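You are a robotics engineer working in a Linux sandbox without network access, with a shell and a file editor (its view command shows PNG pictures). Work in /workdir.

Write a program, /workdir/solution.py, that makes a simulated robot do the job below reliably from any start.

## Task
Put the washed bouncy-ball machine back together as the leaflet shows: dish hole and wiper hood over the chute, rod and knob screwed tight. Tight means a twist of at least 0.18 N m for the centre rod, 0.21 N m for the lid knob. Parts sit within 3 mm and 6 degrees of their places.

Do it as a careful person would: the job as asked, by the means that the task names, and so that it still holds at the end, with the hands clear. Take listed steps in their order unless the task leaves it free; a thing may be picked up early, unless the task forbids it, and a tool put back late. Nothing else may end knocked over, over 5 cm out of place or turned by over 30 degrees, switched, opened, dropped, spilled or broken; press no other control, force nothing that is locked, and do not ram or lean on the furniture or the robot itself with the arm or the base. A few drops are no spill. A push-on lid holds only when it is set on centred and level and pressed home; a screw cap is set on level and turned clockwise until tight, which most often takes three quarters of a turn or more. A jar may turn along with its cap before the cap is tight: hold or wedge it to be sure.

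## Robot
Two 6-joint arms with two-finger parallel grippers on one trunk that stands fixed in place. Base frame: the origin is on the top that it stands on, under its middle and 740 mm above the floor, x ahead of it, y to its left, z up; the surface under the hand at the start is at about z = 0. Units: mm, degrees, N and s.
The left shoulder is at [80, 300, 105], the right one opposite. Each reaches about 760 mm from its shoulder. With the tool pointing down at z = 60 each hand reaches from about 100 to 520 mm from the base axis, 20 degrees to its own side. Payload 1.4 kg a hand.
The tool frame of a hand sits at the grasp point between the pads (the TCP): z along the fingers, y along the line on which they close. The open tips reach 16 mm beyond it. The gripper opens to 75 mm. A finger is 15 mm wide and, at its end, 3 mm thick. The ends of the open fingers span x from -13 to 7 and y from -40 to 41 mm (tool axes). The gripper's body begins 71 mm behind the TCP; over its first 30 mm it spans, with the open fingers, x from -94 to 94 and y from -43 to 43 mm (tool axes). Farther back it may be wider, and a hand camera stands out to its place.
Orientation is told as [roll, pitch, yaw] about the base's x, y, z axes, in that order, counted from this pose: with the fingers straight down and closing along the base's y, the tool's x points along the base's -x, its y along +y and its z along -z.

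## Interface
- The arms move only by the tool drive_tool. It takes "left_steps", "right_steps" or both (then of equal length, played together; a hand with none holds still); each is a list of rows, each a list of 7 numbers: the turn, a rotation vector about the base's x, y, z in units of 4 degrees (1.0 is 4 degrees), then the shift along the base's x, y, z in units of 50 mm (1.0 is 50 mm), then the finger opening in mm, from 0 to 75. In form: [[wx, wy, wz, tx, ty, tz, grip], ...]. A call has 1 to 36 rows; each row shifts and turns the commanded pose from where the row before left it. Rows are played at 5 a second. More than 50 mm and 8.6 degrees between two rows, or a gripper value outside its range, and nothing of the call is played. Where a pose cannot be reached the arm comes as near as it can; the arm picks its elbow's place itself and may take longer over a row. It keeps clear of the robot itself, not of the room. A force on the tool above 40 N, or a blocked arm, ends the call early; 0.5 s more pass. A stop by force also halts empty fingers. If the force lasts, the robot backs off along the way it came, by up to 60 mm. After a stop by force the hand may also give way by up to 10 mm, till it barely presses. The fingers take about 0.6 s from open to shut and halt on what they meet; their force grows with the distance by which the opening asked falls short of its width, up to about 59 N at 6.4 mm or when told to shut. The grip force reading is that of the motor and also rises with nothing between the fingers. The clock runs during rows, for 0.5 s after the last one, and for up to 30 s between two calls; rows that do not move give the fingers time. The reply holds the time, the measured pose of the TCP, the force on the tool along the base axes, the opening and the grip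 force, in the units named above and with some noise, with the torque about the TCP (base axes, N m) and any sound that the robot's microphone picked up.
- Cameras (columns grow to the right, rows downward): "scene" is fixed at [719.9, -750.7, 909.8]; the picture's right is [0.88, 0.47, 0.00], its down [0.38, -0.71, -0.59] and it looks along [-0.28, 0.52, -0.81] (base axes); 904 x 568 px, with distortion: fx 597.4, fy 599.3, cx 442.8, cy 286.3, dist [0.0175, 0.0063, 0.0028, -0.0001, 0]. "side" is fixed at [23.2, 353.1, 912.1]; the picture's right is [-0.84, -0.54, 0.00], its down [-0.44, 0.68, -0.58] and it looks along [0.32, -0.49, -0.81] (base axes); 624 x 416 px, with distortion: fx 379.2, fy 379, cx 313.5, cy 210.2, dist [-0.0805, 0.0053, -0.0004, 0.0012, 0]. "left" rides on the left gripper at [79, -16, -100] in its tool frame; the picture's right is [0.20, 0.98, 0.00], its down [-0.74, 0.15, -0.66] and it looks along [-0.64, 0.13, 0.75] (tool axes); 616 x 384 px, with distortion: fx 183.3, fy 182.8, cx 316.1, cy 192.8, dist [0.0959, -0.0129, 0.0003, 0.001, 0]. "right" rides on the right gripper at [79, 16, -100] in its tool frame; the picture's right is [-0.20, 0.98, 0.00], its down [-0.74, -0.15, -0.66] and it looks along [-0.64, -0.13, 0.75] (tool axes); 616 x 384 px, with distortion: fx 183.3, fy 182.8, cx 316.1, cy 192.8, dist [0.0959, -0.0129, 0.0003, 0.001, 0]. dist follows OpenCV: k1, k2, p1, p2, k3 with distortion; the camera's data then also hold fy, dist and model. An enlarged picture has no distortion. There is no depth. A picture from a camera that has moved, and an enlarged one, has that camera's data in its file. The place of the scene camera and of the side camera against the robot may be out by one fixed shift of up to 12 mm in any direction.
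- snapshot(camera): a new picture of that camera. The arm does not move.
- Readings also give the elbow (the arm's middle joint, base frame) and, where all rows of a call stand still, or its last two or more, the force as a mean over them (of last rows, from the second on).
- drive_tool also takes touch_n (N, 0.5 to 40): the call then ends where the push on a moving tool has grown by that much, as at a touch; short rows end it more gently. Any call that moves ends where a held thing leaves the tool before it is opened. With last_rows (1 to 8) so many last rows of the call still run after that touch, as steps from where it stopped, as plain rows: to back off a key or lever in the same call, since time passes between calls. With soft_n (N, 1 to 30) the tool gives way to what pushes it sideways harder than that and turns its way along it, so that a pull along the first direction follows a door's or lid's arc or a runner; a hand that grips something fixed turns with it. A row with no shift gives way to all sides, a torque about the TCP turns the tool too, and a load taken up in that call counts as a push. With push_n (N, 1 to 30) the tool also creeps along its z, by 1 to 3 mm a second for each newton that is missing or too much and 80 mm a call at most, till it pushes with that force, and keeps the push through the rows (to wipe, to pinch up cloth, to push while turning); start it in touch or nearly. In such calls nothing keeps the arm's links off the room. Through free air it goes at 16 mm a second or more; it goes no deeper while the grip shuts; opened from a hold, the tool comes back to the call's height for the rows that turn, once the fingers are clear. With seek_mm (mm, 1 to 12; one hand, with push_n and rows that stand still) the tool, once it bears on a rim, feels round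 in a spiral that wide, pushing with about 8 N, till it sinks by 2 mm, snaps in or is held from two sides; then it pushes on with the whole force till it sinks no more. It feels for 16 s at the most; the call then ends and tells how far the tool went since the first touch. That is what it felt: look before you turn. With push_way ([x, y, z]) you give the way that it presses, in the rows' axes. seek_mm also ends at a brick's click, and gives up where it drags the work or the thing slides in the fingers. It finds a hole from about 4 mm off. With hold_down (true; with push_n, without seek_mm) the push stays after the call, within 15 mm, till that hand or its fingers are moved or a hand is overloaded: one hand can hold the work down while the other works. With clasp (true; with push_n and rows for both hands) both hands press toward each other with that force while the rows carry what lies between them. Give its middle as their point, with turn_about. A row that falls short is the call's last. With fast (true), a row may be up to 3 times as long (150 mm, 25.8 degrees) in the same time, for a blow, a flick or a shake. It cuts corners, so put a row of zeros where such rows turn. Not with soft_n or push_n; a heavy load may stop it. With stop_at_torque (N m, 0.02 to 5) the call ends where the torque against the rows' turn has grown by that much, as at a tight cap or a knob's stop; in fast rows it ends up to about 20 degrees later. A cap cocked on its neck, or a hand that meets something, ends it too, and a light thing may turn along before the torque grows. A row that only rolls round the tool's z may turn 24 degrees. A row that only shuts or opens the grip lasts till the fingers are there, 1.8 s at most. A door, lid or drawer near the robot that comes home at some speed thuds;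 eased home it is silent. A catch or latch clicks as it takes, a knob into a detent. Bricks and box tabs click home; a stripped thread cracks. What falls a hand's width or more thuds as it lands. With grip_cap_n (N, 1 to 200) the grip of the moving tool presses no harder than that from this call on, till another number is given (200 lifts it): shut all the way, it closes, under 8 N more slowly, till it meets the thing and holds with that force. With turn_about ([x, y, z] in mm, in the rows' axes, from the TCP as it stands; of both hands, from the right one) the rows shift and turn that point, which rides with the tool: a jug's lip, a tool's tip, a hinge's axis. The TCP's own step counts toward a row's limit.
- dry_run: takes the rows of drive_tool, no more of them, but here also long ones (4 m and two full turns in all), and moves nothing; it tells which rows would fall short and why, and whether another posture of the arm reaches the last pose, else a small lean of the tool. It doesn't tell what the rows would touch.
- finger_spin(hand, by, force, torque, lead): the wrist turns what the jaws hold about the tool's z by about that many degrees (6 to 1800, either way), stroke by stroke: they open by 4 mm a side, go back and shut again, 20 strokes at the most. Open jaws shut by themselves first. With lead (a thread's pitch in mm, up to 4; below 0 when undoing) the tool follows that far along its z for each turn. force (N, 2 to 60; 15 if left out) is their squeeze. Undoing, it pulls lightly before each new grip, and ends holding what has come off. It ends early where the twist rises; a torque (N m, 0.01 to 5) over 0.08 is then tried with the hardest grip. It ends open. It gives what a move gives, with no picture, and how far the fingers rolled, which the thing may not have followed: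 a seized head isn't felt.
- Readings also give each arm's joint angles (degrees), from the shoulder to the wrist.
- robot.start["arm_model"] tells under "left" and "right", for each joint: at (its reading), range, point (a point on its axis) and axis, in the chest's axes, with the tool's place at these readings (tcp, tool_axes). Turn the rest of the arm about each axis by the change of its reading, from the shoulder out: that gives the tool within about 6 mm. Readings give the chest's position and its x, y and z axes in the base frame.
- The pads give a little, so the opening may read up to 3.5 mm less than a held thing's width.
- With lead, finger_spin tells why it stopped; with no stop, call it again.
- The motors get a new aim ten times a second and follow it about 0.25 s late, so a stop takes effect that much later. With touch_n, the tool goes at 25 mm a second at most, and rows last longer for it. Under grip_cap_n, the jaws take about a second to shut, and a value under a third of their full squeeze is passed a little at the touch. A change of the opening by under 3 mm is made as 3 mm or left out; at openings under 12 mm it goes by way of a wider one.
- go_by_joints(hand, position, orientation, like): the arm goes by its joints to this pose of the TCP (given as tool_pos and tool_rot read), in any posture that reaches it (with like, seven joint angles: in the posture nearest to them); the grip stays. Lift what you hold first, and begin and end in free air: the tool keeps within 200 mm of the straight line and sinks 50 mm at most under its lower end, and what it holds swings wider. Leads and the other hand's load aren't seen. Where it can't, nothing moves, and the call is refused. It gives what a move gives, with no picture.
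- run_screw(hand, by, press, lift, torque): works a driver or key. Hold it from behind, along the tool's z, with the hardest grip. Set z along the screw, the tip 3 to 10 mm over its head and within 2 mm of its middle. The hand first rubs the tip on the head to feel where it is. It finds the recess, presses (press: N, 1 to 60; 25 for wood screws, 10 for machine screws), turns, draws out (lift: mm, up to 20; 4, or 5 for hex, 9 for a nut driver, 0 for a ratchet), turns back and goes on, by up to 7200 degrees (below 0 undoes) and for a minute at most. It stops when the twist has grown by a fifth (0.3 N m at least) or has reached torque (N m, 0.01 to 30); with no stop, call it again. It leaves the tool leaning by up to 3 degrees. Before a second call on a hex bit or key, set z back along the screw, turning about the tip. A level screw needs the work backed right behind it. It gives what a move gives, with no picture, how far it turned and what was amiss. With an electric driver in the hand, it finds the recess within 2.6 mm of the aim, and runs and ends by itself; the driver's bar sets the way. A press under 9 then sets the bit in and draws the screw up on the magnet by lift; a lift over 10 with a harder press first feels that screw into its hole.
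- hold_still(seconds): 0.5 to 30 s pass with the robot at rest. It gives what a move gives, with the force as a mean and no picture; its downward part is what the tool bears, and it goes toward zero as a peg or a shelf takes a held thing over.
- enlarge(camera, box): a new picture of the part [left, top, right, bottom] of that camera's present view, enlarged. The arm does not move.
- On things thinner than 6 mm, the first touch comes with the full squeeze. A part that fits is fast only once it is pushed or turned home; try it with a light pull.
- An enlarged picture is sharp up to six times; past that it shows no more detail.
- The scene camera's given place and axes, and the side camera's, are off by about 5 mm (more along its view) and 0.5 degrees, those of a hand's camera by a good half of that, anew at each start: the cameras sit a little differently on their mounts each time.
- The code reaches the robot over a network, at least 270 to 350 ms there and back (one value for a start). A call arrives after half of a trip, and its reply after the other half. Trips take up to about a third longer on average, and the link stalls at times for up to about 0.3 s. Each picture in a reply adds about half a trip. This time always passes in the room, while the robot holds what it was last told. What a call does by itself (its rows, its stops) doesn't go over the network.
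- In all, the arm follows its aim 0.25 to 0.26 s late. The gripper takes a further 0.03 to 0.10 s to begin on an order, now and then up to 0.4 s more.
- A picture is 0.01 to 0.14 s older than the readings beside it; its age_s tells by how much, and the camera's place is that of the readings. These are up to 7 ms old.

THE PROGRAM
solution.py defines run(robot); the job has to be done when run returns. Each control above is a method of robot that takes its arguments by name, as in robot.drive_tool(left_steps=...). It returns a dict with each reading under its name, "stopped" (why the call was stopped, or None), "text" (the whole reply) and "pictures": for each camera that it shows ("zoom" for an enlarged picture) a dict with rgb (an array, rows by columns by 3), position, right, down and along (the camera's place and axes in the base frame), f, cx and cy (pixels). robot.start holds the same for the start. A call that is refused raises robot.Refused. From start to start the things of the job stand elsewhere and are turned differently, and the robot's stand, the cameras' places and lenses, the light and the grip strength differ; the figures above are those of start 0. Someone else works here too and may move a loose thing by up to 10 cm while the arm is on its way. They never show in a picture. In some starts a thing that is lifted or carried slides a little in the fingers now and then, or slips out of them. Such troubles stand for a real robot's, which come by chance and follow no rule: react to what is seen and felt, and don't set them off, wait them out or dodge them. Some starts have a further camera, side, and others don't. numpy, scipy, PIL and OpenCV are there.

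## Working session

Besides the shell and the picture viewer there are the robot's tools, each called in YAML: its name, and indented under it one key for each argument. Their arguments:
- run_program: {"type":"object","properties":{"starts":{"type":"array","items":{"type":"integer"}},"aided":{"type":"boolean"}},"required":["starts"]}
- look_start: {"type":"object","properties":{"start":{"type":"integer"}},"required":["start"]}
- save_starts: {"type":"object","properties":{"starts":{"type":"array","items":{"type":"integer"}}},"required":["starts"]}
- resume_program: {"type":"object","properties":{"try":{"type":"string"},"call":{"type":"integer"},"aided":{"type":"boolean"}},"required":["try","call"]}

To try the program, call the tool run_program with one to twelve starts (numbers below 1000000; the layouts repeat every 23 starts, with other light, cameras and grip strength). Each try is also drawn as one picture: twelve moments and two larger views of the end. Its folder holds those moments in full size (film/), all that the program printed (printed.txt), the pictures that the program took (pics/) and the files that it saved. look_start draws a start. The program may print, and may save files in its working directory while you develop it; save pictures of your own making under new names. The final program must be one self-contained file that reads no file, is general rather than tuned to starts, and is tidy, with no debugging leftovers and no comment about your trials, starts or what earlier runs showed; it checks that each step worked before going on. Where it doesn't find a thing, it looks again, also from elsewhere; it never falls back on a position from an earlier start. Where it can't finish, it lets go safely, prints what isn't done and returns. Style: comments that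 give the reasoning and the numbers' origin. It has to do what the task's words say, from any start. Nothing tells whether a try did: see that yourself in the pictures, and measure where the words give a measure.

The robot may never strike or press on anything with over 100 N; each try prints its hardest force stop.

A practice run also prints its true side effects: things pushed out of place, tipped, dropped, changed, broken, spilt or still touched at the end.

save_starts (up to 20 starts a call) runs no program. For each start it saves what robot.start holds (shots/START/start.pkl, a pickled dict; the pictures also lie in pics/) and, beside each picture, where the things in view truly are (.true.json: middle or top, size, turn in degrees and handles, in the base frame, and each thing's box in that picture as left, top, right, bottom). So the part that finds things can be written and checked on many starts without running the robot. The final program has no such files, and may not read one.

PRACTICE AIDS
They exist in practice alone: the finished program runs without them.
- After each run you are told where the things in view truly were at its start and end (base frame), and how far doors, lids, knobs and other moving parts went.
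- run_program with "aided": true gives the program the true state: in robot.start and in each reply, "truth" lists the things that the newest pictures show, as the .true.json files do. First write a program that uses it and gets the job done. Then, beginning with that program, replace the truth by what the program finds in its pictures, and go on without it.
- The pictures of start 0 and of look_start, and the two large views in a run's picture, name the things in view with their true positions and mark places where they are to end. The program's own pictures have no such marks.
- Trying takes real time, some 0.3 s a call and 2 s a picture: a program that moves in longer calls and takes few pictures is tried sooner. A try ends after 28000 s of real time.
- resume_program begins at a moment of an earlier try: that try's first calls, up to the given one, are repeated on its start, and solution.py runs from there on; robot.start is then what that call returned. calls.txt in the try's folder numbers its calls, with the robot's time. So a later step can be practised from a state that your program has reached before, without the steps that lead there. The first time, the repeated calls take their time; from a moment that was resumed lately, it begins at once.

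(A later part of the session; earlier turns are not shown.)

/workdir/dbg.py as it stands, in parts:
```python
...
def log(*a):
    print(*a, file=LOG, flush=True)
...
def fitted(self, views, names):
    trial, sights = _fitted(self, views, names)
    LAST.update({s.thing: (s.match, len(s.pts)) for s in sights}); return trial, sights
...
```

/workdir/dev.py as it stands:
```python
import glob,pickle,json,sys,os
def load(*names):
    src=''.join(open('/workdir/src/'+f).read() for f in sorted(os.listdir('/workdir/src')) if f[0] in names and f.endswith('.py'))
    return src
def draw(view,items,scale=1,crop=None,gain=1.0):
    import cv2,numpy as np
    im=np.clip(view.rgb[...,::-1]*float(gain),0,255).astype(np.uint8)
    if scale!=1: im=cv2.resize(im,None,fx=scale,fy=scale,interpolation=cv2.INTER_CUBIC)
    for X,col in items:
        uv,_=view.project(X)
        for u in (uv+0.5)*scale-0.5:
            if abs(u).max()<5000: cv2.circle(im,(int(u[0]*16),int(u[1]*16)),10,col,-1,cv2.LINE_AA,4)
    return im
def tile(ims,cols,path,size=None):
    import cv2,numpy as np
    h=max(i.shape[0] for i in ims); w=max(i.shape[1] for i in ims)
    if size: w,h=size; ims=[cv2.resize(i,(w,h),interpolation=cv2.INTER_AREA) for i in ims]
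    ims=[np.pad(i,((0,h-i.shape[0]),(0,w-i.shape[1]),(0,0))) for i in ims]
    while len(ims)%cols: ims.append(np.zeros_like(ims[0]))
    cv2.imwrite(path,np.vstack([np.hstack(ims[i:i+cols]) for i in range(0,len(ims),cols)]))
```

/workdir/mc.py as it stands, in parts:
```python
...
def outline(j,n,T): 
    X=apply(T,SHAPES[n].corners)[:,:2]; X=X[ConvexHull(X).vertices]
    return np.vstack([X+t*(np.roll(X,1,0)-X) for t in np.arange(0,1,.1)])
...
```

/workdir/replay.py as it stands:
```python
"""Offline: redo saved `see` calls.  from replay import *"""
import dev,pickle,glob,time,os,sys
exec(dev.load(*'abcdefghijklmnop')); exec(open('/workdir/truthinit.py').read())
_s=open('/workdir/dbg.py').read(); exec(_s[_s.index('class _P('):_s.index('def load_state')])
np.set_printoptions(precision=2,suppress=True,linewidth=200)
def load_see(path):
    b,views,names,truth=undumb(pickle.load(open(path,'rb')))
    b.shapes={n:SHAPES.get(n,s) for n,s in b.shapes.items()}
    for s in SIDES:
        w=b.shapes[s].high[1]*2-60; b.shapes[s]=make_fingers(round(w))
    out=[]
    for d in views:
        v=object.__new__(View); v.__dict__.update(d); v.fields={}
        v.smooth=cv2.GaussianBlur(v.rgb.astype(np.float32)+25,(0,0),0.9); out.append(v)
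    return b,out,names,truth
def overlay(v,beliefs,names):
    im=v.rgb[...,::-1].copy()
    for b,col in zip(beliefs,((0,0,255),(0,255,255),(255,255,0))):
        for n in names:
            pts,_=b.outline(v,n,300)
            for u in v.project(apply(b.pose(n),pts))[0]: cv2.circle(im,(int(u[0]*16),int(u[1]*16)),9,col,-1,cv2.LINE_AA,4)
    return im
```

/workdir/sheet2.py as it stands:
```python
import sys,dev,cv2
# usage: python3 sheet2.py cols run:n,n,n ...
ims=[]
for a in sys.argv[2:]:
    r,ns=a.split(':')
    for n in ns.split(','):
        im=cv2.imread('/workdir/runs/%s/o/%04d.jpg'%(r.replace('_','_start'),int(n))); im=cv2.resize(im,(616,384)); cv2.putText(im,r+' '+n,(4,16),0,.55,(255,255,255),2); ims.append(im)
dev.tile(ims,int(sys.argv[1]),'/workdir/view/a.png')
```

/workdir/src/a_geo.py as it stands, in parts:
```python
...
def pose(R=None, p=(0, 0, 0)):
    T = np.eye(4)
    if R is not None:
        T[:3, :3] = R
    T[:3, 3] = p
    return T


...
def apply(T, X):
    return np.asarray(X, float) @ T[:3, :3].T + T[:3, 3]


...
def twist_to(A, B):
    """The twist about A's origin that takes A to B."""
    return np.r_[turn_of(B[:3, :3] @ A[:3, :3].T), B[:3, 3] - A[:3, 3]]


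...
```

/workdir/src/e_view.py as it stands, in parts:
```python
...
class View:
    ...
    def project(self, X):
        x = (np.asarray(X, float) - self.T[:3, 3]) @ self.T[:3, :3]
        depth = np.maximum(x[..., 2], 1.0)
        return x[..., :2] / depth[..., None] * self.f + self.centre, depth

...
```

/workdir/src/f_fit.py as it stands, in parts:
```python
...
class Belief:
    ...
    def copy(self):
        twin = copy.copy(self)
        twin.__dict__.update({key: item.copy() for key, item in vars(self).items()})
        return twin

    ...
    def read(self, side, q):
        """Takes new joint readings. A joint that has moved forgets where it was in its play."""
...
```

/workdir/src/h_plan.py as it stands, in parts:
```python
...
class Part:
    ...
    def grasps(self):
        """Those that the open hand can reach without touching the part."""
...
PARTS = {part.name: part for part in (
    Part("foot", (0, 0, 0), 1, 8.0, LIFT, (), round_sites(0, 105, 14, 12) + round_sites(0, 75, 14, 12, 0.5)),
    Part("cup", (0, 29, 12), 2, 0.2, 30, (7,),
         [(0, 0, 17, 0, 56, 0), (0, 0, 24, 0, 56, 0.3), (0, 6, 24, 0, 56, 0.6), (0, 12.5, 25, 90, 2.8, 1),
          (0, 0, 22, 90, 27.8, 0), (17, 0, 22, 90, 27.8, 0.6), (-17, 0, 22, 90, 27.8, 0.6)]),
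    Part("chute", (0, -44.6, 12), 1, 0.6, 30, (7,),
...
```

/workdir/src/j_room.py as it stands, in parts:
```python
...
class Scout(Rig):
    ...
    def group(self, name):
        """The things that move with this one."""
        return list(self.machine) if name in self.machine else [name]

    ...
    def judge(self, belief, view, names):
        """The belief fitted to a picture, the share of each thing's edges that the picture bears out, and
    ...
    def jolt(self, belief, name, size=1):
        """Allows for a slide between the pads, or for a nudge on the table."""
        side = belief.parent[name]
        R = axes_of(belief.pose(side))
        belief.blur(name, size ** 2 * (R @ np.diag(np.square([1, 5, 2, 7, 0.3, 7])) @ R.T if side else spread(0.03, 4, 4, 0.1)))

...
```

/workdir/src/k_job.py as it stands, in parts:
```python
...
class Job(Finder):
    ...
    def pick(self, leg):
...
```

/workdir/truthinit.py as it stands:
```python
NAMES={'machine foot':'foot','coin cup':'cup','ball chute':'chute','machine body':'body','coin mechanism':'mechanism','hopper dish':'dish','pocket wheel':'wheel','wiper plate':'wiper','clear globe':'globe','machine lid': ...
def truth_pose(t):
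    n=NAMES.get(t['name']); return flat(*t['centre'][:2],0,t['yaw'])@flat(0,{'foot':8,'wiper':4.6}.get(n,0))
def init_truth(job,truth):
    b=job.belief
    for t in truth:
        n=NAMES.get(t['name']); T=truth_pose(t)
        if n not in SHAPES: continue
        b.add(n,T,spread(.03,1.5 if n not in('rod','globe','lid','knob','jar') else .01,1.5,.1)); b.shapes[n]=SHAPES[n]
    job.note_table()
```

View /workdir/view/a.png

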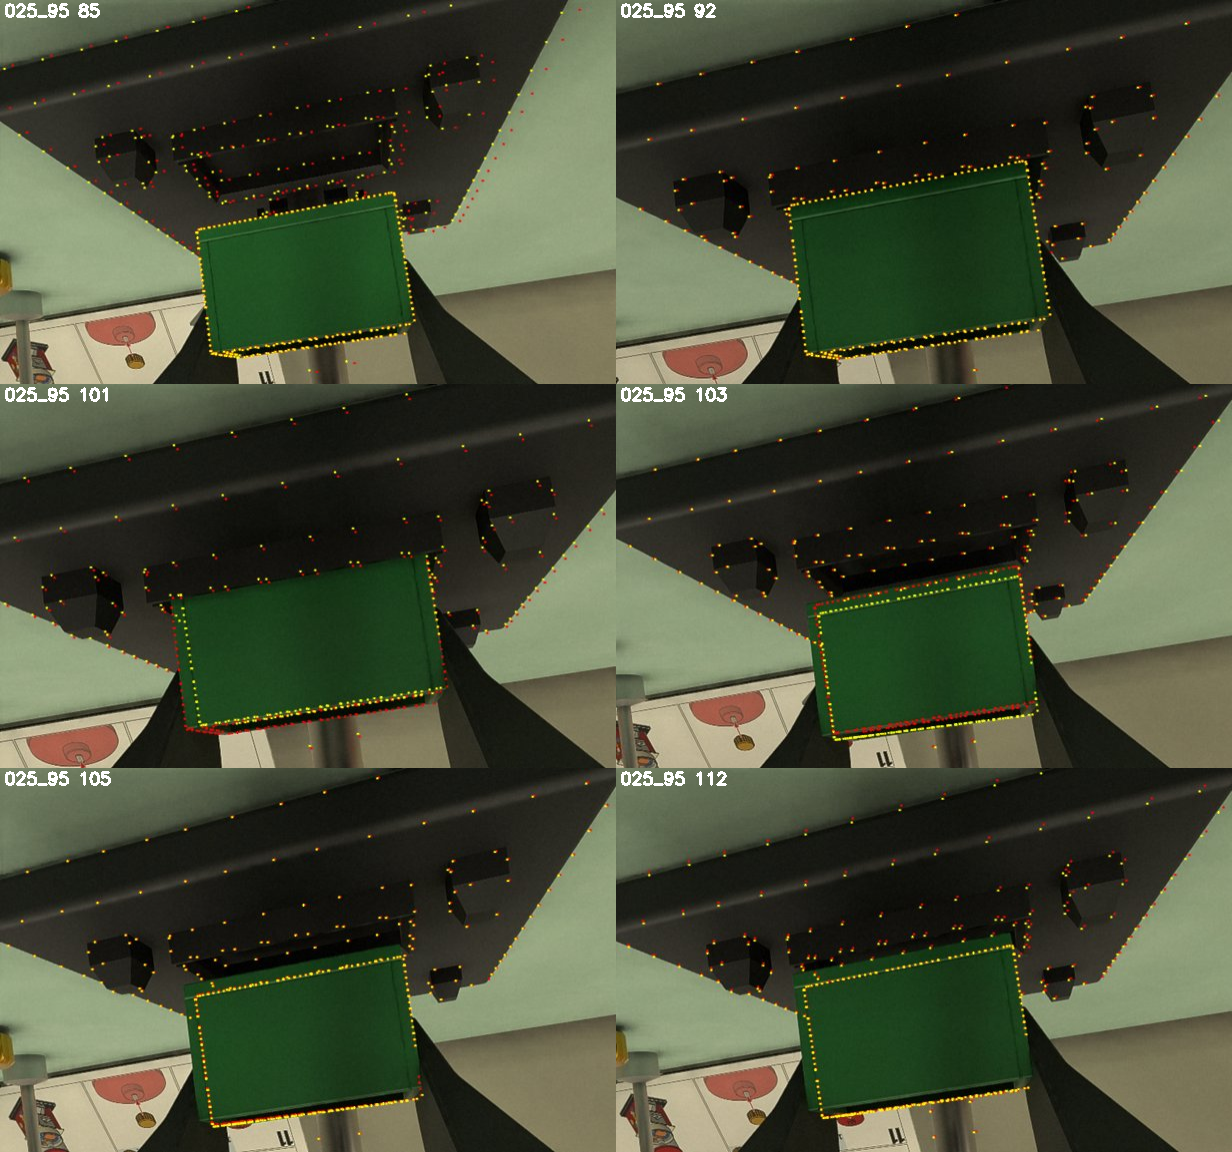

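```bash
cd /workdir; cat > /tmp/t.py <<'E'
exec(open('replay.py').read())
import re
class J(Scout):
    def __init__(s,b): s.belief=b; s.machine=['foot']+[n for n in b.shapes if b.parent[n]=='foot']
for run,n in (('95',101),('95',103),('113',61),('113',54)):
    try: b,vs,names,truth=load_see('runs/025_start%s/v/%04d.pkl'%(run,n))
    except Exception as e: print(e); continue
    j=J(b)
    t,s,m=j.judge(b,vs[0],names); print(run,n,s,m,twist_to(b.value['cup'],t.value['cup']))
    sh=b.copy(); j.jolt(sh,'cup'); t,s,m=j.judge(sh,vs[0],names); print('   shaken',s,m,twist_to(b.value['cup'],t.value['cup']))
ims=[]
for run,part in (('113','cup'),('104','chute'),('94','body'),('104','mechanism'),('105','body'),('104','dish')):
    L=open('runs/025_start%s/log.txt'%run).read()
    n=[int(m.group(1)) for m in re.finditer(r' see #(\d+) (?:left|right) [\d.]+s %s [\d.]+/\d+; foot.*TRUE'%part[:4],L)][1]
    b,vs,names,truth=load_see('runs/025_start%s/v/%04d.pkl'%(run,n)); v=vs[0]; t,_=b.fitted(vs,names)
    im=np.clip(255*(v.rgb[...,::-1]/255.)**0.6,0,255).astype(np.uint8)
    pts,_=t.outline(v,part,200)
    for u in v.project(apply(t.pose(part),pts[::2]))[0]: cv2.circle(im,(int(u[0]*16),int(u[1]*16)),9,(0,255,255),-1,cv2.LINE_AA,4)
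    ims.append(cv2.resize(im[::-1,::-1],(740,461))); print(run,part,n)
dev.tile(ims,2,'view/a.png')
E
python3 - < /tmp/t.py
```

```text
95 101 {'cup': 0.7968998754133019, 'foot': 0.6086801353084073} {'cup': 1.5810196348133259, 'foot': 1.1537419117158132} [ 0.03 -0.69 -0.12 -0.05 -0.02  0.17]
   shaken {'cup': 0.8237445106501208, 'foot': 0.6050064476357746} {'cup': 1.6278952772108983, 'foot': 1.1442270204408636} [-0.1   3.94 -0.44  2.31 -0.   -0.13]
95 103 {'cup': 0.7938660056268296, 'foot': 0.5439502144993122} {'cup': 1.4936034975010515, 'foot': 1.0305471019895158} [-3.87  1.08 -1.7  -1.65  0.94 -1.67]
   shaken {'cup': 0.6898989991413749, 'foot': 0.5906359120173014} {'cup': 1.342452211312486, 'foot': 1.117198140479799} [ 2.32  2.26  1.01  2.14 -0.86 -2.08]
113 61 {'cup': 0.7895923625068355, 'foot': 0.7205787495835885} {'cup': 1.4761468914233336, 'foot': 1.3486194360226347} [-0.33  0.18 -0.28  0.08  0.33  0.23]
   shaken {'cup': 0.8359319085404974, 'foot': 0.7230117106396463} {'cup': 1.5809266653040805, 'foot': 1.3509454079820227} [-0.18  0.25 -0.12  0.58  0.12 -0.35]
[Errno 2] No such file or directory: 'runs/025_start113/v/0054.pkl'
113 cup 64
104 chute 131
94 body 252
104 mechanism 361
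105 body 233
104 dish 426
```

View /workdir/view/a.png

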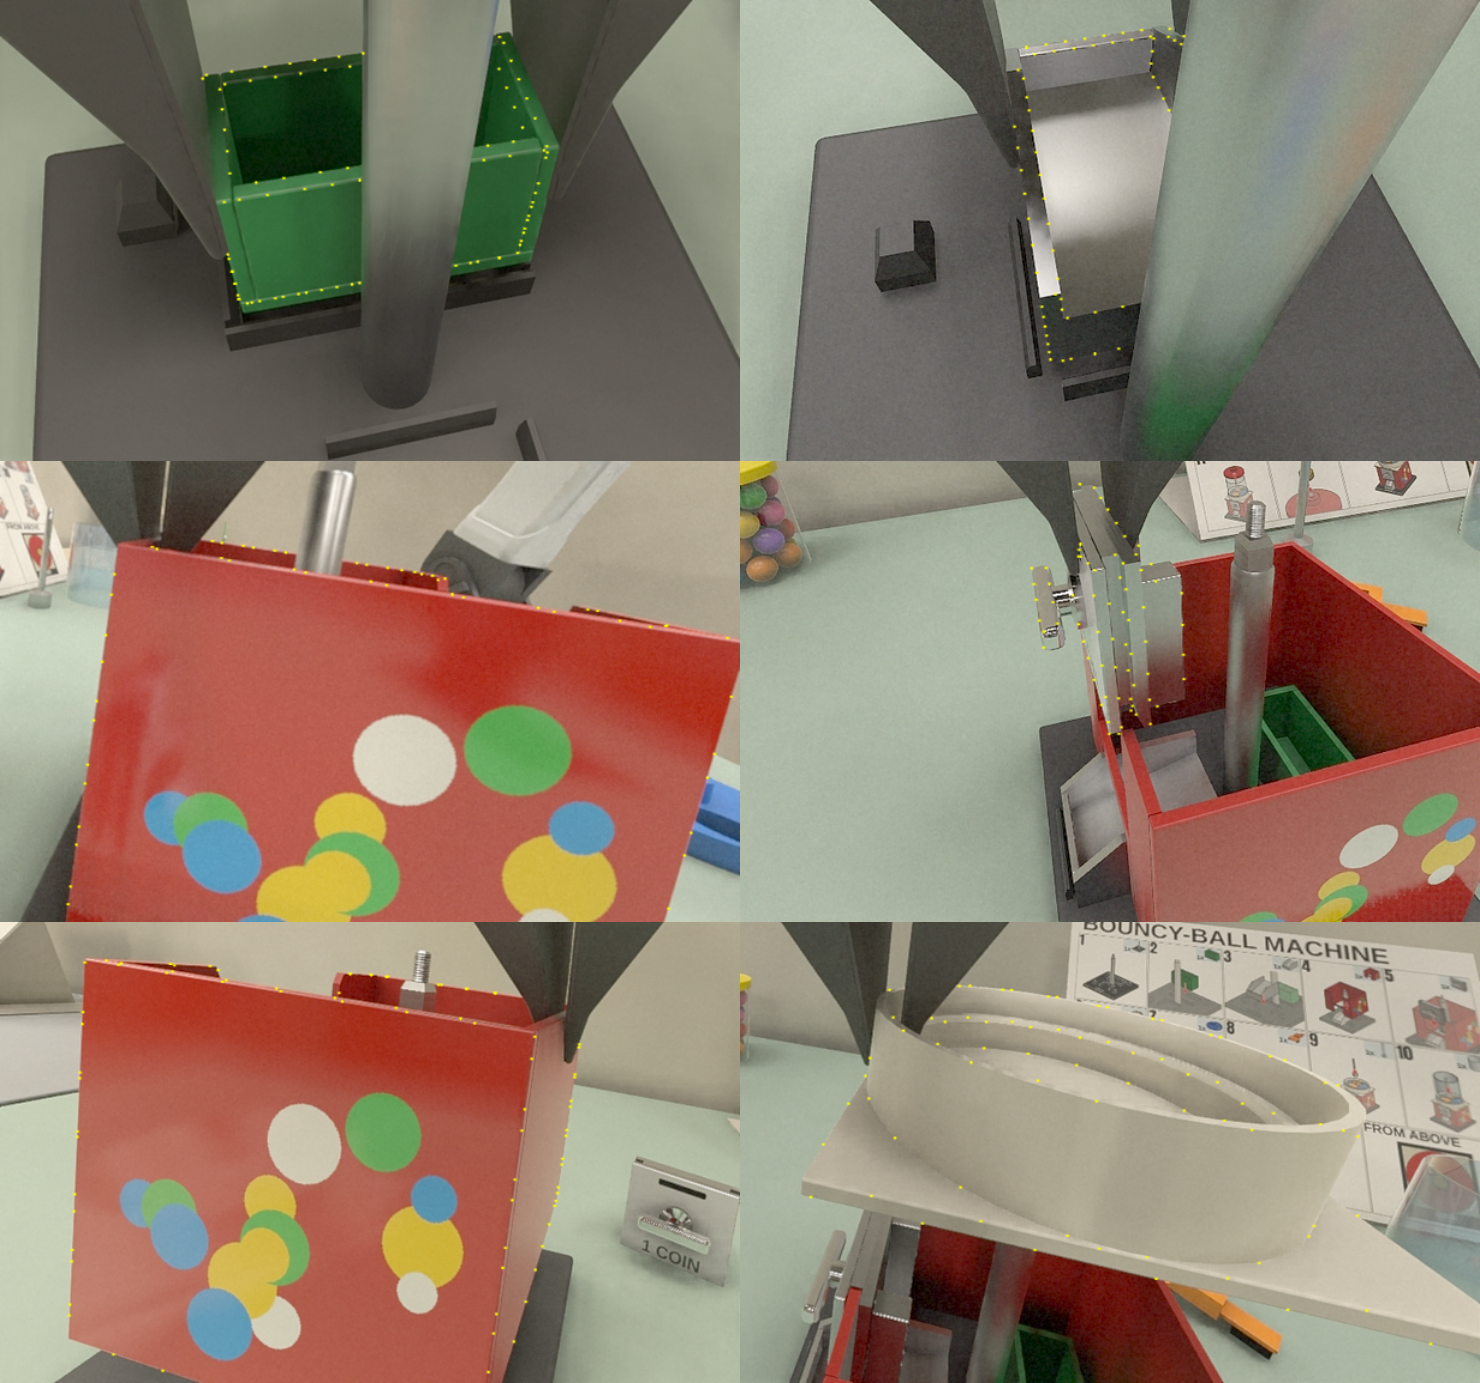

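```bash
cd /workdir; grep -n "== LEG\|!! TROUBLE\|>> find\|>> fell" runs/025_start104/log.txt | cut -c1-150 | head -16; a=$(grep -n ">> insert.*chute" runs/025_start104/log.txt | head -1 | cut -d: -f1); sed -n "$a,+34p" runs/025_start104/log.txt | cut -c1-180;  grep -n -B12 "!! TROUBLE in tighten" runs/025_start111/log.txt | cut -c1-220
```

```text
38:== LEG #48 foot right g 159 lean 20 low 105 w 14 cost 0.5 [312. -84. 180.] 33s
70:== LEG #73 cup right g 22 lean 44 low 17 w 56 cost 1.3 seat 2s
120:== LEG #110 chute right g 59 lean 0 low 17 w 38 cost 4.8 seat 1s
198:!! TROUBLE in insert: Trouble("the chute doesn't go in")
207:== LEG #183 chute right g 59 lean 0 low 17 w 38 cost 4.9 seat 1s
256:!! TROUBLE in insert: Trouble("the right hand can't be lined up")
265:== LEG #231 chute right g 59 lean 0 low 17 w 38 cost 6.9 seat 1s
313:== LEG #267 body left g 17 lean 60 low 76 w 3.4 cost 1.8 seat 0s
367:== LEG #308 mechanism left g 42 lean 10 low 39 w 12.1 cost 4.9 [144.  84. 180.] 1s
402:== LEG #335 mechanism right g 44 lean 28 low 39 w 12.1 cost 0.8 seat 0s
483:== LEG #401 dish left g 173 lean 44 low 13 w 9.1 cost 1.8 seat 0s
489:>> find #404 left dish
492:!! TROUBLE in approach: Moved('dish')
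496:== LEG #406 dish left g 172 lean 36 low 13 w 9.1 cost 3.1 seat 0s
555:== LEG #452 wheel right g 216 lean 28 low 14 w 28 cost 0.8 seat 0s
614:== LEG #498 wiper right g 33 lean 36 low 15 w 26 cost 2.4 seat 0s
>> insert #122 chute
>> approach #122 right  foot
  #123 t319 driv r n12  [280.4, 87.2, 225.8] F [0.4, -0.3, -1.7] M [0.0, 0.01, -0.01] w 37.4  
  #124 t327 driv r n35  [229.3, -114.8, 237.6] F [0.9, 0.8, 0.8] M [-0.03, 0.02, -0.01] w 37.4  
 see #125 right 0.2s foot 0.74/475; cup 0.91/472 TRUE [ 79.   82.6 193.5] yaw -3 tilt 21 (#125) BELIEF [ 75.2  79.9 195.5  -0.7 -15.8  14.3]
 see #126 right 0.3s  
  #127 t334 driv r n20  [309.0, -27.2, 69.6] F [-1.2, -0.7, -1.8] M [0.01, 0.04, 0.0] w 37.4  
 see #128 right 0.4s chut 0.88/221; foot 0.77/164 TRUE [ 2.  -1.4 28.5] yaw 1 tilt 0 (#128) BELIEF [ 2.1 -1.8 28.2  1.2 -0.1  0.3]
  #129 t336 driv r n4  [311.9, -28.5, 70.4] F [-0.9, -0.8, -1.5] M [0.03, -0.01, 0.05] w 37.4  
  #130 t339 driv r n10  [312.5, -26.9, 55.9] F [0.6, -0.2, -0.5] M [-0.01, 0.01, 0.05] w 37.4  
 see #131 right 0.4s chut 0.58/176; foot 0.83/156 TRUE [-1.  -1.4 14.5] yaw 0 tilt 0 (#131) BELIEF [-1.4 -1.4 14.5  0.1 -0.2  0.3]
  #132 t343 driv r n10  [310.4, -29.6, 51.6] F [0.5, 0.4, -0.3] M [0.02, -0.01, -0.01] w 37.4  
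 see #133 right 0.4s chut 0.88/198; foot 0.86/144 TRUE [ 1.   1.6 10.5] yaw 0 tilt 0 (#133) BELIEF [ 0.7  1.3 10.1 -0.3  0.4 -0.1]
  #134 t347 driv r n11  [310.6, -28.8, 53.5] F [0.5, 0.8, 0.3] M [-0.01, 0.01, 0.06] w 37.4  
 see #135 right 0.3s chut 0.89/192; foot 0.85/147 TRUE [ 0.   0.6 12.5] yaw 0 tilt 0 (#135) BELIEF [ 0.4  0.8 12.2 -0.1  0.3 -0.1]
  #136 t349 driv r n3  [310.1, -29.6, 48.4] F [-1.1, -1.0, -2.1] M [0.03, -0.06, -0.01] w 37.4  
  #137 t351 driv r n3  [310.9, -28.7, 48.0] F [0.0, 1.6, 0.5] M [-0.1, 0.02, 0.0] w 37.4  
  #138 t352 driv r n3  [310.7, -28.5, 47.9] F [2.1, 3.2, 3.9] M [-0.12, 0.02, 0.03] w 37.4  
>> sway #138 chute   
  #139 t359 driv r n28  [311.1, -28.5, 47.7] F [-1.2, -1.1, 1.8] M [-0.06, -0.03, -0.02] w 37.4  
  #140 t362 driv r n10  [312.1, -28.7, 59.4] F [-0.4, 0.7, -1.3] M [0.02, -0.03, 0.02] w 37.4  
 see #141 right 0.4s chut 0.69/202; foot 0.81/153 TRUE [-1.  -0.4 17.5] yaw 0 tilt 0 (#141) BELIEF [-0.5  0.5 18.  -1.4  0.  -0.9]
  #142 t365 driv r n9  [311.8, -29.2, 51.6] F [0.6, 2.1, 0.2] M [-0.01, 0.01, -0.01] w 37.4  
 see #143 right 0.4s chut 0.56/208; foot 0.87/145 TRUE [-2.   1.6 10.5] yaw 0 tilt 0 (#143) BELIEF [-0.7  1.9 10.4 -1.2  0.1 -0.3]
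  #144 t369 driv r n11  [310.9, -28.3, 51.2] F [0.9, 0.6, 0.0] M [-0.02, 0.02, -0.01] w 37.4  
 see #145 right 0.4s chut 0.57/174; foot 0.86/150 TRUE [-1.   0.6  9.5] yaw 1 tilt 1 (#145) BELIEF [-0.2  1.5 10.2 -0.1  0.2  0.3]
  #146 t373 driv r n11  [311.1, -26.7, 54.8] F [1.2, -0.6, 0.7] M [-0.03, 0.04, -0.05] w 37.4  
 see #147 right 0.7s chut 0.57/220; foot 0.86/137 TRUE [-1.  -0.4 13.5] yaw 1 tilt 1 (#147) BELIEF [-0.5  0.3 14.4 -1.1  0.6  2.2]
  #148 t377 driv r n10  [311.5, -25.9, 55.4] F [-0.3, -0.1, -0.9] M [-0.02, 0.0, -0.01] w 37.4  
 see #149 right 0.4s chut 0.50/163; foot 0.75/141 TRUE [-1.  -2.4 14.5] yaw 3 tilt 1 (#149) BELIEF [ 0.9 -1.9 14.9  0.7 -0.5  0.1]
  #150 t381 driv r n10  [311.8, -27.5, 51.6] F [0.4, 0.2, -0.1] M [0.03, 0.03, 0.03] w 37.4  
 see #151 right 0.4s chut 0.55/184; foot 0.87/143 TRUE [-1.  -0.4 10.5] yaw 3 tilt 1 (#151) BELIEF [ 0.6 -0.1 11.   0.6  0.1 -0.4]
  #152 t384 driv r n3  [312.3, -28.0, 49.8] F [1.2, 1.4, 1.3] M [-0.08, 0.03, 0.02] w 37.4  
  #153 t385 driv r n3  [312.7, -27.9, 49.3] F [0.8, 2.6, 3.8] M [-0.15, -0.01, 0.02] w 37.4  
  #154 t386 driv r n3  [312.4, -27.8, 49.4] F [2.6, 4.2, 5.8] M [-0.18, 0.0, 0.04] w 37.4  
1337-  #1150 t2976 driv r n7 {'stop_at_torque': 0.6} [316.2, -130.4, 285.8] F [2.2, -0.2, 0.2] M [-0.1, -0.09, 0.3] w 30.9  
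1338-  #1151 t2979 driv r n7 {'stop_at_torque': 0.6} [314.7, -128.5, 285.9] F [1.8, -1.2, -2.3] M [-0.23, -0.32, 0.3] w 30.9  
1339-  #1152 t2981 driv r n3  [312.7, -129.6, 284.8] F [0.1, -1.2, -1.5] M [-0.03, -0.07, 0.05] w 49.9  
1340-  #1153 t2987 driv r n24  [321.7, -135.8, 279.4] F [1.2, -0.6, 1.6] M [-0.05, 0.01, -0.01] w 49.9  
1341- see #1154 right 0.5s foot 0.00/0 err[-7.6 -5.7  0.4] yaw6.4 tilt0.3/0.0; glob 0.39/39; lid 0.38/408; knob 0.56/94 
1342-  #1155 t2990 driv r n3  [321.6, -136.3, 279.3] F [1.0, 0.5, -0.1] M [-0.12, 0.16, 0.1] w 31.2  
1343-  #1156 t2993 driv r n7 {'stop_at_torque': 0.6} [319.5, -133.3, 281.6] F [3.1, -0.8, 0.5] M [-0.04, 0.14, 0.36] w 30.9  
1344-  #1157 t2996 driv r n7 {'stop_at_torque': 0.6} [318.0, -132.8, 283.4] F [6.8, -0.9, 2.8] M [-0.09, 0.07, 0.67] w 30.9  
1345-  #1158 t2999 driv r n7 {'stop_at_torque': 0.6} [316.4, -130.9, 285.1] F [1.9, 0.6, -0.2] M [-0.24, -0.38, 0.21] w 30.9  
1346-  #1159 t3002 driv r n7 {'stop_at_torque': 0.6} [314.7, -128.7, 285.3] F [2.1, -1.9, -2.6] M [-0.37, -0.21, 0.26] w 30.9  
1347-  #1160 t3004 driv r n3  [314.9, -129.0, 285.4] F [1.0, 0.1, 0.3] M [-0.01, -0.06, 0.06] w 49.9  
1348-  #1161 t3010 driv r n24  [323.8, -136.3, 279.2] F [1.3, 0.1, 0.8] M [-0.03, 0.03, -0.01] w 49.9  
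1349:!! TROUBLE in tighten: Trouble("out of the right arm's reach")
```

```bash
cd /workdir; for r in 92 103; do grep -B14 -A8 "missed the dish" runs/025_start$r/log.txt | cut -c1-190 | head -24; echo; done
```

```text
>> pick #326 dish
>> approach #326 right  dish
  #327 t788 driv r n36  [259.8, 112.1, 129.2] F [-1.6, -6.2, -2.1] M [0.0, 0.07, 0.03] w 27.0  
  #328 t789 driv r n5  [226.1, 132.5, 99.9] F [0.2, 0.0, 0.9] M [0.02, 0.05, 0.02] w 27.0  
 see #329 right 0.2s dish 0.81/525 err[2.3 4.7 0. ] yaw-0.6 tilt0.0/0.0 
 see #330 right 0.3s  
  #331 t794 driv r n4  [226.3, 131.5, 80.7] F [-0.1, 0.3, 0.7] M [0.01, 0.03, 0.01] w 27.0  
 see #332 right 0.2s dish 0.80/508 err[2.4 4.6 0. ] yaw-0.6 tilt0.0/0.0 
  #333 t798 driv r n12  [226.8, 133.5, 39.5] F [0.3, 1.0, 0.7] M [-0.03, 0.07, 0.02] w 27.0  
 see #334 right 0.4s dish 0.75/411 err[2.4 4.5 0. ] yaw-0.6 tilt0.0/0.0 
  #335 t802 driv r n10  [227.7, 131.7, 38.8] F [-0.1, 1.4, 0.5] M [-0.01, 0.01, -0.04] w 27.0  
 see #336 right 0.3s dish 0.75/406 err[2.5 4.5 0.1] yaw-0.7 tilt0.0/0.0 
  #337 t805 driv r n3  [227.3, 130.9, 38.5] F [-1.4, -2.8, -0.5] M [0.03, -0.02, -0.03] w 13.3  
  #338 t807 driv r n3  [227.7, 131.1, 38.0] F [-0.9, -0.9, 0.0] M [0.02, -0.02, 0.0] w 27.4  
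!! TROUBLE in pick: Trouble('missed the dish')
>> recover #338 dish
  #339 t810 driv r n10  [228.5, 128.7, 71.2] F [-0.5, 0.3, -1.6] M [0.01, 0.01, -0.01] w 27.4  
  #340 t811 driv r n4  [228.9, 128.9, 93.1] F [-0.3, -0.6, -0.7] M [0.03, -0.02, -0.04] w 27.4  
 see #341 right 0.2s dish 0.81/518 err[2.5 3.5 0.1] yaw-0.7 tilt0.1/0.0 
 see #342 right 0.2s foot 0.82/194 err[-0.6  3.2  0.6] yaw-1.3 tilt0.4/0.0; chut 0.85/122; body 0.81/373; mech 0.77/105 
== state 0342 at call 342
>> next_leg #342
<< next_leg <<run_path>.Leg object at 0x7fcd4d58ed50>

>> approach #258 right  dish
  #259 t602 driv r n28  [199.8, 83.8, 94.9] F [0.7, -0.5, 0.8] M [-0.02, 0.02, -0.05] w 27.0  
 see #260 right 0.2s dish 0.83/457 err[ 1.3 -1.5 -0. ] yaw-0.2 tilt0.1/0.0 
 see #261 right 0.1s  
  #262 t606 driv r n6  [197.1, 81.8, 68.3] F [1.5, 2.0, 0.7] M [-0.02, -0.03, -0.01] w 27.0  
 see #263 right 0.2s dish 0.88/450 err[ 1.3 -1.6 -0. ] yaw-0.2 tilt0.1/0.0 
  #264 t610 driv r n11  [196.9, 83.2, 72.5] F [-0.6, -2.6, 0.9] M [-0.07, 0.03, 0.04] w 27.0  
 see #265 right 0.2s dish 0.87/446 err[ 1.3 -1.6 -0. ] yaw-0.2 tilt0.0/0.0 
  #266 t614 driv r n12  [196.9, 84.4, 36.7] F [0.0, 0.1, 0.9] M [-0.02, 0.03, 0.02] w 27.0  
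 see #267 right 0.2s dish 0.82/435 err[ 1.3 -1.7 -0. ] yaw-0.2 tilt0.0/0.0 
  #268 t617 driv r n9  [197.3, 83.6, 31.0] F [0.5, 0.5, 2.0] M [0.0, 0.02, 0.0] w 27.0  
 see #269 right 0.1s dish 0.81/421 err[ 1.4 -1.8 -0. ] yaw-0.3 tilt0.0/0.0 
  #270 t620 driv r n3  [197.4, 83.2, 30.2] F [-0.1, -0.8, 1.0] M [0.04, -0.05, -0.03] w 13.4  
  #271 t621 driv r n3  [197.2, 82.5, 29.4] F [-1.2, -1.7, -0.2] M [0.02, -0.04, -0.02] w 27.4  
!! TROUBLE in pick: Trouble('missed the dish')
>> recover #271 dish
  #272 t624 driv r n10  [196.6, 80.5, 62.2] F [-0.4, 0.0, -1.0] M [0.02, 0.03, 0.0] w 27.4  
  #273 t626 driv r n6  [197.7, 80.8, 85.6] F [-0.2, 1.1, -0.1] M [-0.05, -0.01, 0.01] w 27.4  
 see #274 right 0.1s dish 0.84/473 err[ 0.5 -1.9 -0. ] yaw-0.2 tilt0.1/0.0 
 see #275 scene 0.1s foot 0.64/298 err[ 1.8 -3.   0.3] yaw0.1 tilt0.4/0.0; cup 0.94/39; chut 0.80/178; body 0.85/543; mech 0.70/341 
== state 0275 at call 275
>> next_leg #275
<< next_leg <<run_path>.Leg object at 0x7f20a7875c80>
```

```bash
cd /workdir; cat > /tmp/t.py <<'E'
exec(open('replay.py').read())
import re
out=[]
for d in sorted(glob.glob('runs/02[35]_*')):
    L=open(d+'/log.txt').read()
    for m in re.finditer(r'== LEG #\d+ dish (\w+) g (\d+) lean (\S+).*\n>> pick((?:.*\n)*?)(?=>> insert|>> put_down|!! TROUBLE)',L):
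        w=[float(x) for x in re.findall(r' w (\S+)',m.group(4))]
        if w and min(w)<20:
            g=PARTS['dish'].grasps[int(m.group(2))]; out.append((round(np.degrees(np.arctan2(g.T[1,3],g.T[0,3]))/22.5)*22.5%360,int(m.group(3)),min(w),d[-3:]))
for o in sorted(out): print(o,end=' ')
E
python3 - < /tmp/t.py; echo; a=$(grep -n "!! TROUBLE in tighten" runs/025_start111/log.txt | head -1 | cut -d: -f1); sed -n "$((a-75)),$((a+25))p" runs/025_start111/log.txt | grep -v "n3 \|n24" | cut -c1-170 | sed "s/{'stop_at_torque': 0.6}//" | awk '/see/||NR%1==0' | cut -c1-150 | tail -75
```

```text
(0.0, 0, 8.7, 't83') (0.0, 0, 8.9, 't94') (0.0, 0, 9.0, 't71') (0.0, 28, 9.0, 't83') (45.0, 0, 8.6, '105') (45.0, 28, 7.9, '113') (90.0, 10, 9.0, '114') (112.5, 28, 8.6, 't99') (135.0, 28, 8.4, 't72') (270.0, 28, 8.9, 't76') (270.0, 28, 9.0, 't71') (270.0, 28, 9.0, 't94') (270.0, 28, 13.4, '103') (270.0, 36, 8.8, '103') (270.0, 36, 8.8, 't92') (270.0, 36, 8.9, '105') (270.0, 36, 9.0, '104') (292.5, 20, 8.9, 't73') (337.5, 28, 9.0, '114') 
  #1087 t2811 driv r n7  [315.2, -133.6, 285.3] F [0.2, -1.2, -0.6] M [-0.15, -0.35, 0.08] w 31.2  
  #1088 t2814 driv r n7  [313.3, -131.4, 285.7] F [0.9, 0.0, -0.7] M [-0.14, -0.38, 0.07] w 31.2  
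  #1089 t2816 driv r n7  [311.6, -129.1, 285.2] F [0.7, -0.6, -1.6] M [-0.31, -0.29, 0.05] w 31.2  
  #1090 t2818 driv r n7  [310.5, -126.5, 283.5] F [0.7, -1.2, -2.0] M [-0.35, 0.06, 0.03] w 31.2  
  #1091 t2821 driv r n7  [310.0, -123.9, 281.2] F [1.5, -0.8, 0.5] M [-0.37, 0.04, 0.04] w 31.2  
  #1093 t2830 driv r n32  [320.5, -137.3, 279.4] F [1.2, 0.4, 0.8] M [-0.03, 0.01, -0.05] w 49.1  
 see #1094 right 0.2s foot 0.00/0 err[-7.9 -7.   0.4] yaw-1.0 tilt0.2/0.0; glob 0.75/39; lid 0.78/400; knob 0.68/123 
  #1095 t2834 driv r n11  [319.9, -136.9, 283.4] F [1.0, 0.1, 0.2] M [0.0, 0.04, -0.04] w 49.1  
 see #1096 right 0.3s foot 0.00/0 err[-7.9 -7.   0.4] yaw-0.7 tilt0.2/0.0; glob 0.74/36; lid 0.78/410; knob 0.68/94 
  #1098 t2838 driv r n7  [316.7, -135.2, 284.8] F [1.6, -1.7, 1.3] M [-0.04, -0.11, 0.07] w 30.9  
  #1099 t2841 driv r n7  [314.4, -133.5, 286.3] F [0.5, 0.1, 2.3] M [-0.38, -0.07, 0.08] w 30.9  
  #1100 t2843 driv r n7  [312.7, -131.4, 286.9] F [-0.1, -0.1, 1.9] M [-0.35, 0.0, 0.08] w 30.9  
  #1101 t2845 driv r n7  [311.8, -129.8, 286.3] F [-3.7, -1.3, -6.6] M [-0.08, -0.36, -0.01] w 30.9  
  #1102 t2848 driv r n7  [310.1, -126.5, 284.8] F [-0.5, -1.4, 1.1] M [-0.17, -0.17, 0.05] w 30.9  
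  #1103 t2850 driv r n7  [309.4, -123.8, 282.5] F [0.7, -0.7, 0.0] M [-0.33, 0.15, 0.11] w 30.9  
  #1105 t2859 driv r n32  [321.9, -136.0, 280.3] F [0.5, 0.1, 0.6] M [-0.02, 0.02, 0.0] w 48.9  
 see #1106 right 0.2s foot 0.00/0 err[-7.9 -6.9  0.4] yaw-0.4 tilt0.2/0.0; glob 0.70/38; lid 0.79/406; knob 0.62/94 
  #1107 t2863 driv r n11  [319.4, -135.4, 282.3] F [1.4, 0.6, 1.3] M [-0.03, -0.04, 0.02] w 48.9  
 see #1108 right 0.4s foot 0.00/0 err[-8.  -6.6  0.4] yaw1.2 tilt0.2/0.0; glob 0.73/37; lid 0.79/409; knob 0.66/94 
  #1110 t2868 driv r n7  [317.9, -134.8, 283.9] F [0.7, 0.3, -0.3] M [-0.05, -0.13, 0.12] w 31.2  
  #1111 t2870 driv r n7  [315.7, -133.8, 285.7] F [1.5, -0.4, 1.5] M [-0.1, -0.19, 0.09] w 31.2  
  #1112 t2873 driv r n7  [314.0, -131.4, 286.5] F [0.4, -0.8, 0.8] M [-0.38, -0.22, 0.13] w 31.2  
  #1113 t2875 driv r n7  [312.5, -129.2, 286.1] F [-0.1, -1.3, -1.2] M [-0.22, -0.26, 0.19] w 31.2  
  #1114 t2877 driv r n7  [311.3, -127.1, 284.7] F [1.8, -0.2, -1.0] M [-0.24, -0.07, 0.23] w 30.9  
  #1115 t2880 driv r n7  [310.4, -123.7, 282.4] F [1.4, -2.6, -0.7] M [-0.15, 0.02, 0.25] w 30.9  
  #1117 t2889 driv r n32  [321.2, -135.9, 278.2] F [2.2, 0.6, 1.6] M [-0.04, 0.03, -0.01] w 48.9  
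 see #1118 right 0.7s foot 0.00/0 err[-8.  -6.5  0.4] yaw2.4 tilt0.2/0.0; glob 0.60/40; lid 0.55/380; knob 0.66/123 
  #1119 t2893 driv r n11  [322.2, -136.4, 280.4] F [0.9, -1.2, 2.3] M [0.0, 0.01, -0.02] w 48.9  
 see #1120 right 0.5s foot 0.00/0 err[-8.  -6.2  0.4] yaw3.2 tilt0.2/0.0; glob 0.37/40; lid 0.37/405; knob 0.63/122 
  #1122 t2900 driv r n7  [317.3, -135.3, 282.1] F [1.2, -2.1, -1.4] M [0.05, -0.38, 0.19] w 31.2  
  #1123 t2903 driv r n7  [315.1, -134.1, 283.9] F [1.9, -0.5, -0.1] M [-0.12, -0.12, 0.2] w 31.2  
  #1124 t2906 driv r n7  [313.1, -132.0, 284.8] F [0.7, -1.3, -0.3] M [-0.11, -0.22, 0.26] w 31.2  
  #1125 t2909 driv r n7  [311.4, -130.1, 284.7] F [0.7, -2.5, -2.5] M [-0.12, -0.21, 0.36] w 31.2  
 see #1128 right 0.3s foot 0.00/0 err[-8.  -6.3  0.4] yaw3.7 tilt0.2/0.0; glob 0.67/38; lid 0.78/409; knob 0.68/95 
  #1130 t2921 driv r n7  [318.4, -134.5, 282.5] F [1.2, -0.5, 0.9] M [-0.01, -0.04, 0.24] w 30.9  
  #1131 t2925 driv r n7  [317.4, -131.7, 284.2] F [2.1, -0.4, 0.0] M [-0.07, -0.3, 0.26] w 30.7  
  #1132 t2928 driv r n7  [315.6, -130.2, 285.3] F [2.4, -0.7, -0.2] M [-0.27, -0.33, 0.3] w 30.7  
  #1133 t2930 driv r n7  [314.7, -129.6, 285.4] F [2.5, 1.4, 1.7] M [-0.27, -0.09, 0.24] w 31.2  
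 see #1136 right 0.4s foot 0.00/0 err[-7.9 -5.8  0.4] yaw5.1 tilt0.2/0.0; glob 0.43/40; lid 0.40/410; knob 0.55/94 
  #1137 t2942 driv r n10  [321.7, -135.2, 279.7] F [1.7, -0.8, 0.5] M [0.01, 0.01, -0.02] w 49.1  
 see #1138 right 0.5s foot 0.00/0 err[-7.8 -5.6  0.4] yaw6.2 tilt0.2/0.0; glob 0.33/39; lid 0.38/405; knob 0.65/124 
  #1140 t2947 driv r n7  [319.3, -132.4, 281.7] F [2.6, -1.3, -0.8] M [0.01, -0.15, 0.24] w 30.7  
  #1141 t2951 driv r n7  [317.5, -131.4, 283.7] F [3.1, 0.9, 0.5] M [-0.11, -0.22, 0.26] w 31.2  
  #1142 t2954 driv r n7  [316.3, -130.0, 284.9] F [2.9, -0.3, 0.1] M [-0.08, -0.14, 0.28] w 30.7  
  #1143 t2957 driv r n7  [314.1, -128.5, 285.4] F [2.3, -0.9, -3.2] M [-0.15, -0.23, 0.32] w 30.9  
 see #1146 right 0.6s foot 0.00/0 err[-7.7 -5.7  0.4] yaw6.3 tilt0.3/0.0; glob 0.40/38; lid 0.44/408; knob 0.60/94 
  #1148 t2970 driv r n7  [318.4, -134.6, 282.4] F [1.7, -0.8, 1.3] M [0.01, -0.17, 0.2] w 30.9  
  #1149 t2974 driv r n7  [317.5, -131.7, 284.4] F [3.9, 0.1, 0.8] M [0.02, -0.07, 0.35] w 30.9  
  #1150 t2976 driv r n7  [316.2, -130.4, 285.8] F [2.2, -0.2, 0.2] M [-0.1, -0.09, 0.3] w 30.9  
  #1151 t2979 driv r n7  [314.7, -128.5, 285.9] F [1.8, -1.2, -2.3] M [-0.23, -0.32, 0.3] w 30.9  
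 see #1154 right 0.5s foot 0.00/0 err[-7.6 -5.7  0.4] yaw6.4 tilt0.3/0.0; glob 0.39/39; lid 0.38/408; knob 0.56/94 
  #1156 t2993 driv r n7  [319.5, -133.3, 281.6] F [3.1, -0.8, 0.5] M [-0.04, 0.14, 0.36] w 30.9  
  #1157 t2996 driv r n7  [318.0, -132.8, 283.4] F [6.8, -0.9, 2.8] M [-0.09, 0.07, 0.67] w 30.9  
  #1158 t2999 driv r n7  [316.4, -130.9, 285.1] F [1.9, 0.6, -0.2] M [-0.24, -0.38, 0.21] w 30.9  
  #1159 t3002 driv r n7  [314.7, -128.7, 285.3] F [2.1, -1.9, -2.6] M [-0.37, -0.21, 0.26] w 30.9  
!! TROUBLE in tighten: Trouble("out of the right arm's reach")
>> recover #1161 knob
  #1162 t3014 driv r n13  [322.5, -136.3, 378.8] F [-1.4, 1.0, -1.6] M [-0.01, -0.01, -0.03] w 49.9  
 see #1163 scene 1.1s foot 0.92/20 err[-6.8 -7.2  0.4] yaw-0.6 tilt0.3/0.0; body 0.99/66; dish 0.71/239; whee 0.52/242; wipe 0.54/371; rod 0.78/88; gl
== state 1163 at call 1163
>> next_leg #1163
>> clear_off #1163
  #1164 t3023 driv r n36  [185.7, -470.1, 396.5] F [0.1, -1.1, 1.2] M [-0.05, 0.0, 0.03] w 49.9  
     TEXT right hand out of reach, approached as far as the arm can: row 33 (row 33: joint 4 at its end (1 is at the shoulder); short by 5.0 mm and 2.
```

```bash
cd /workdir; python3 sheet2.py 2 025_111:1128,1154 025_94:380,381 025_103:269 025_92:336; grep -n "#380\|#381\|#379\|#382" runs/025_start94/log.txt | cut -c1-200 | head
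```

```text
476: see #379 right 0.2s whee 0.94/612 err[-2.6  2.7  0.5] yaw0.2 tilt0.1/0.0 
477: see #380 right 0.4s wipe!! 0.32/458 
478: see #381 right 0.3s wipe!! 0.28/458 err[-2.5  1.2 -0.7] yaw-0.7 tilt0.0/0.0 
479:>> find #381 right wiper
480: see #382 right 1.1s rod 0.60/256 err[-2.7 -1.2 -0.1] yaw-5.7 tilt0.2/0.0; whee 0.86/612; foot 0.78/203; chut 0.70/133; body 0.85/235; mech 0.77/133; dish 0.67/104; knob 0.75/167; leaf 0.95/384 
481:>> spot #381-383 right 2s missing ['wipe'] | found 
```

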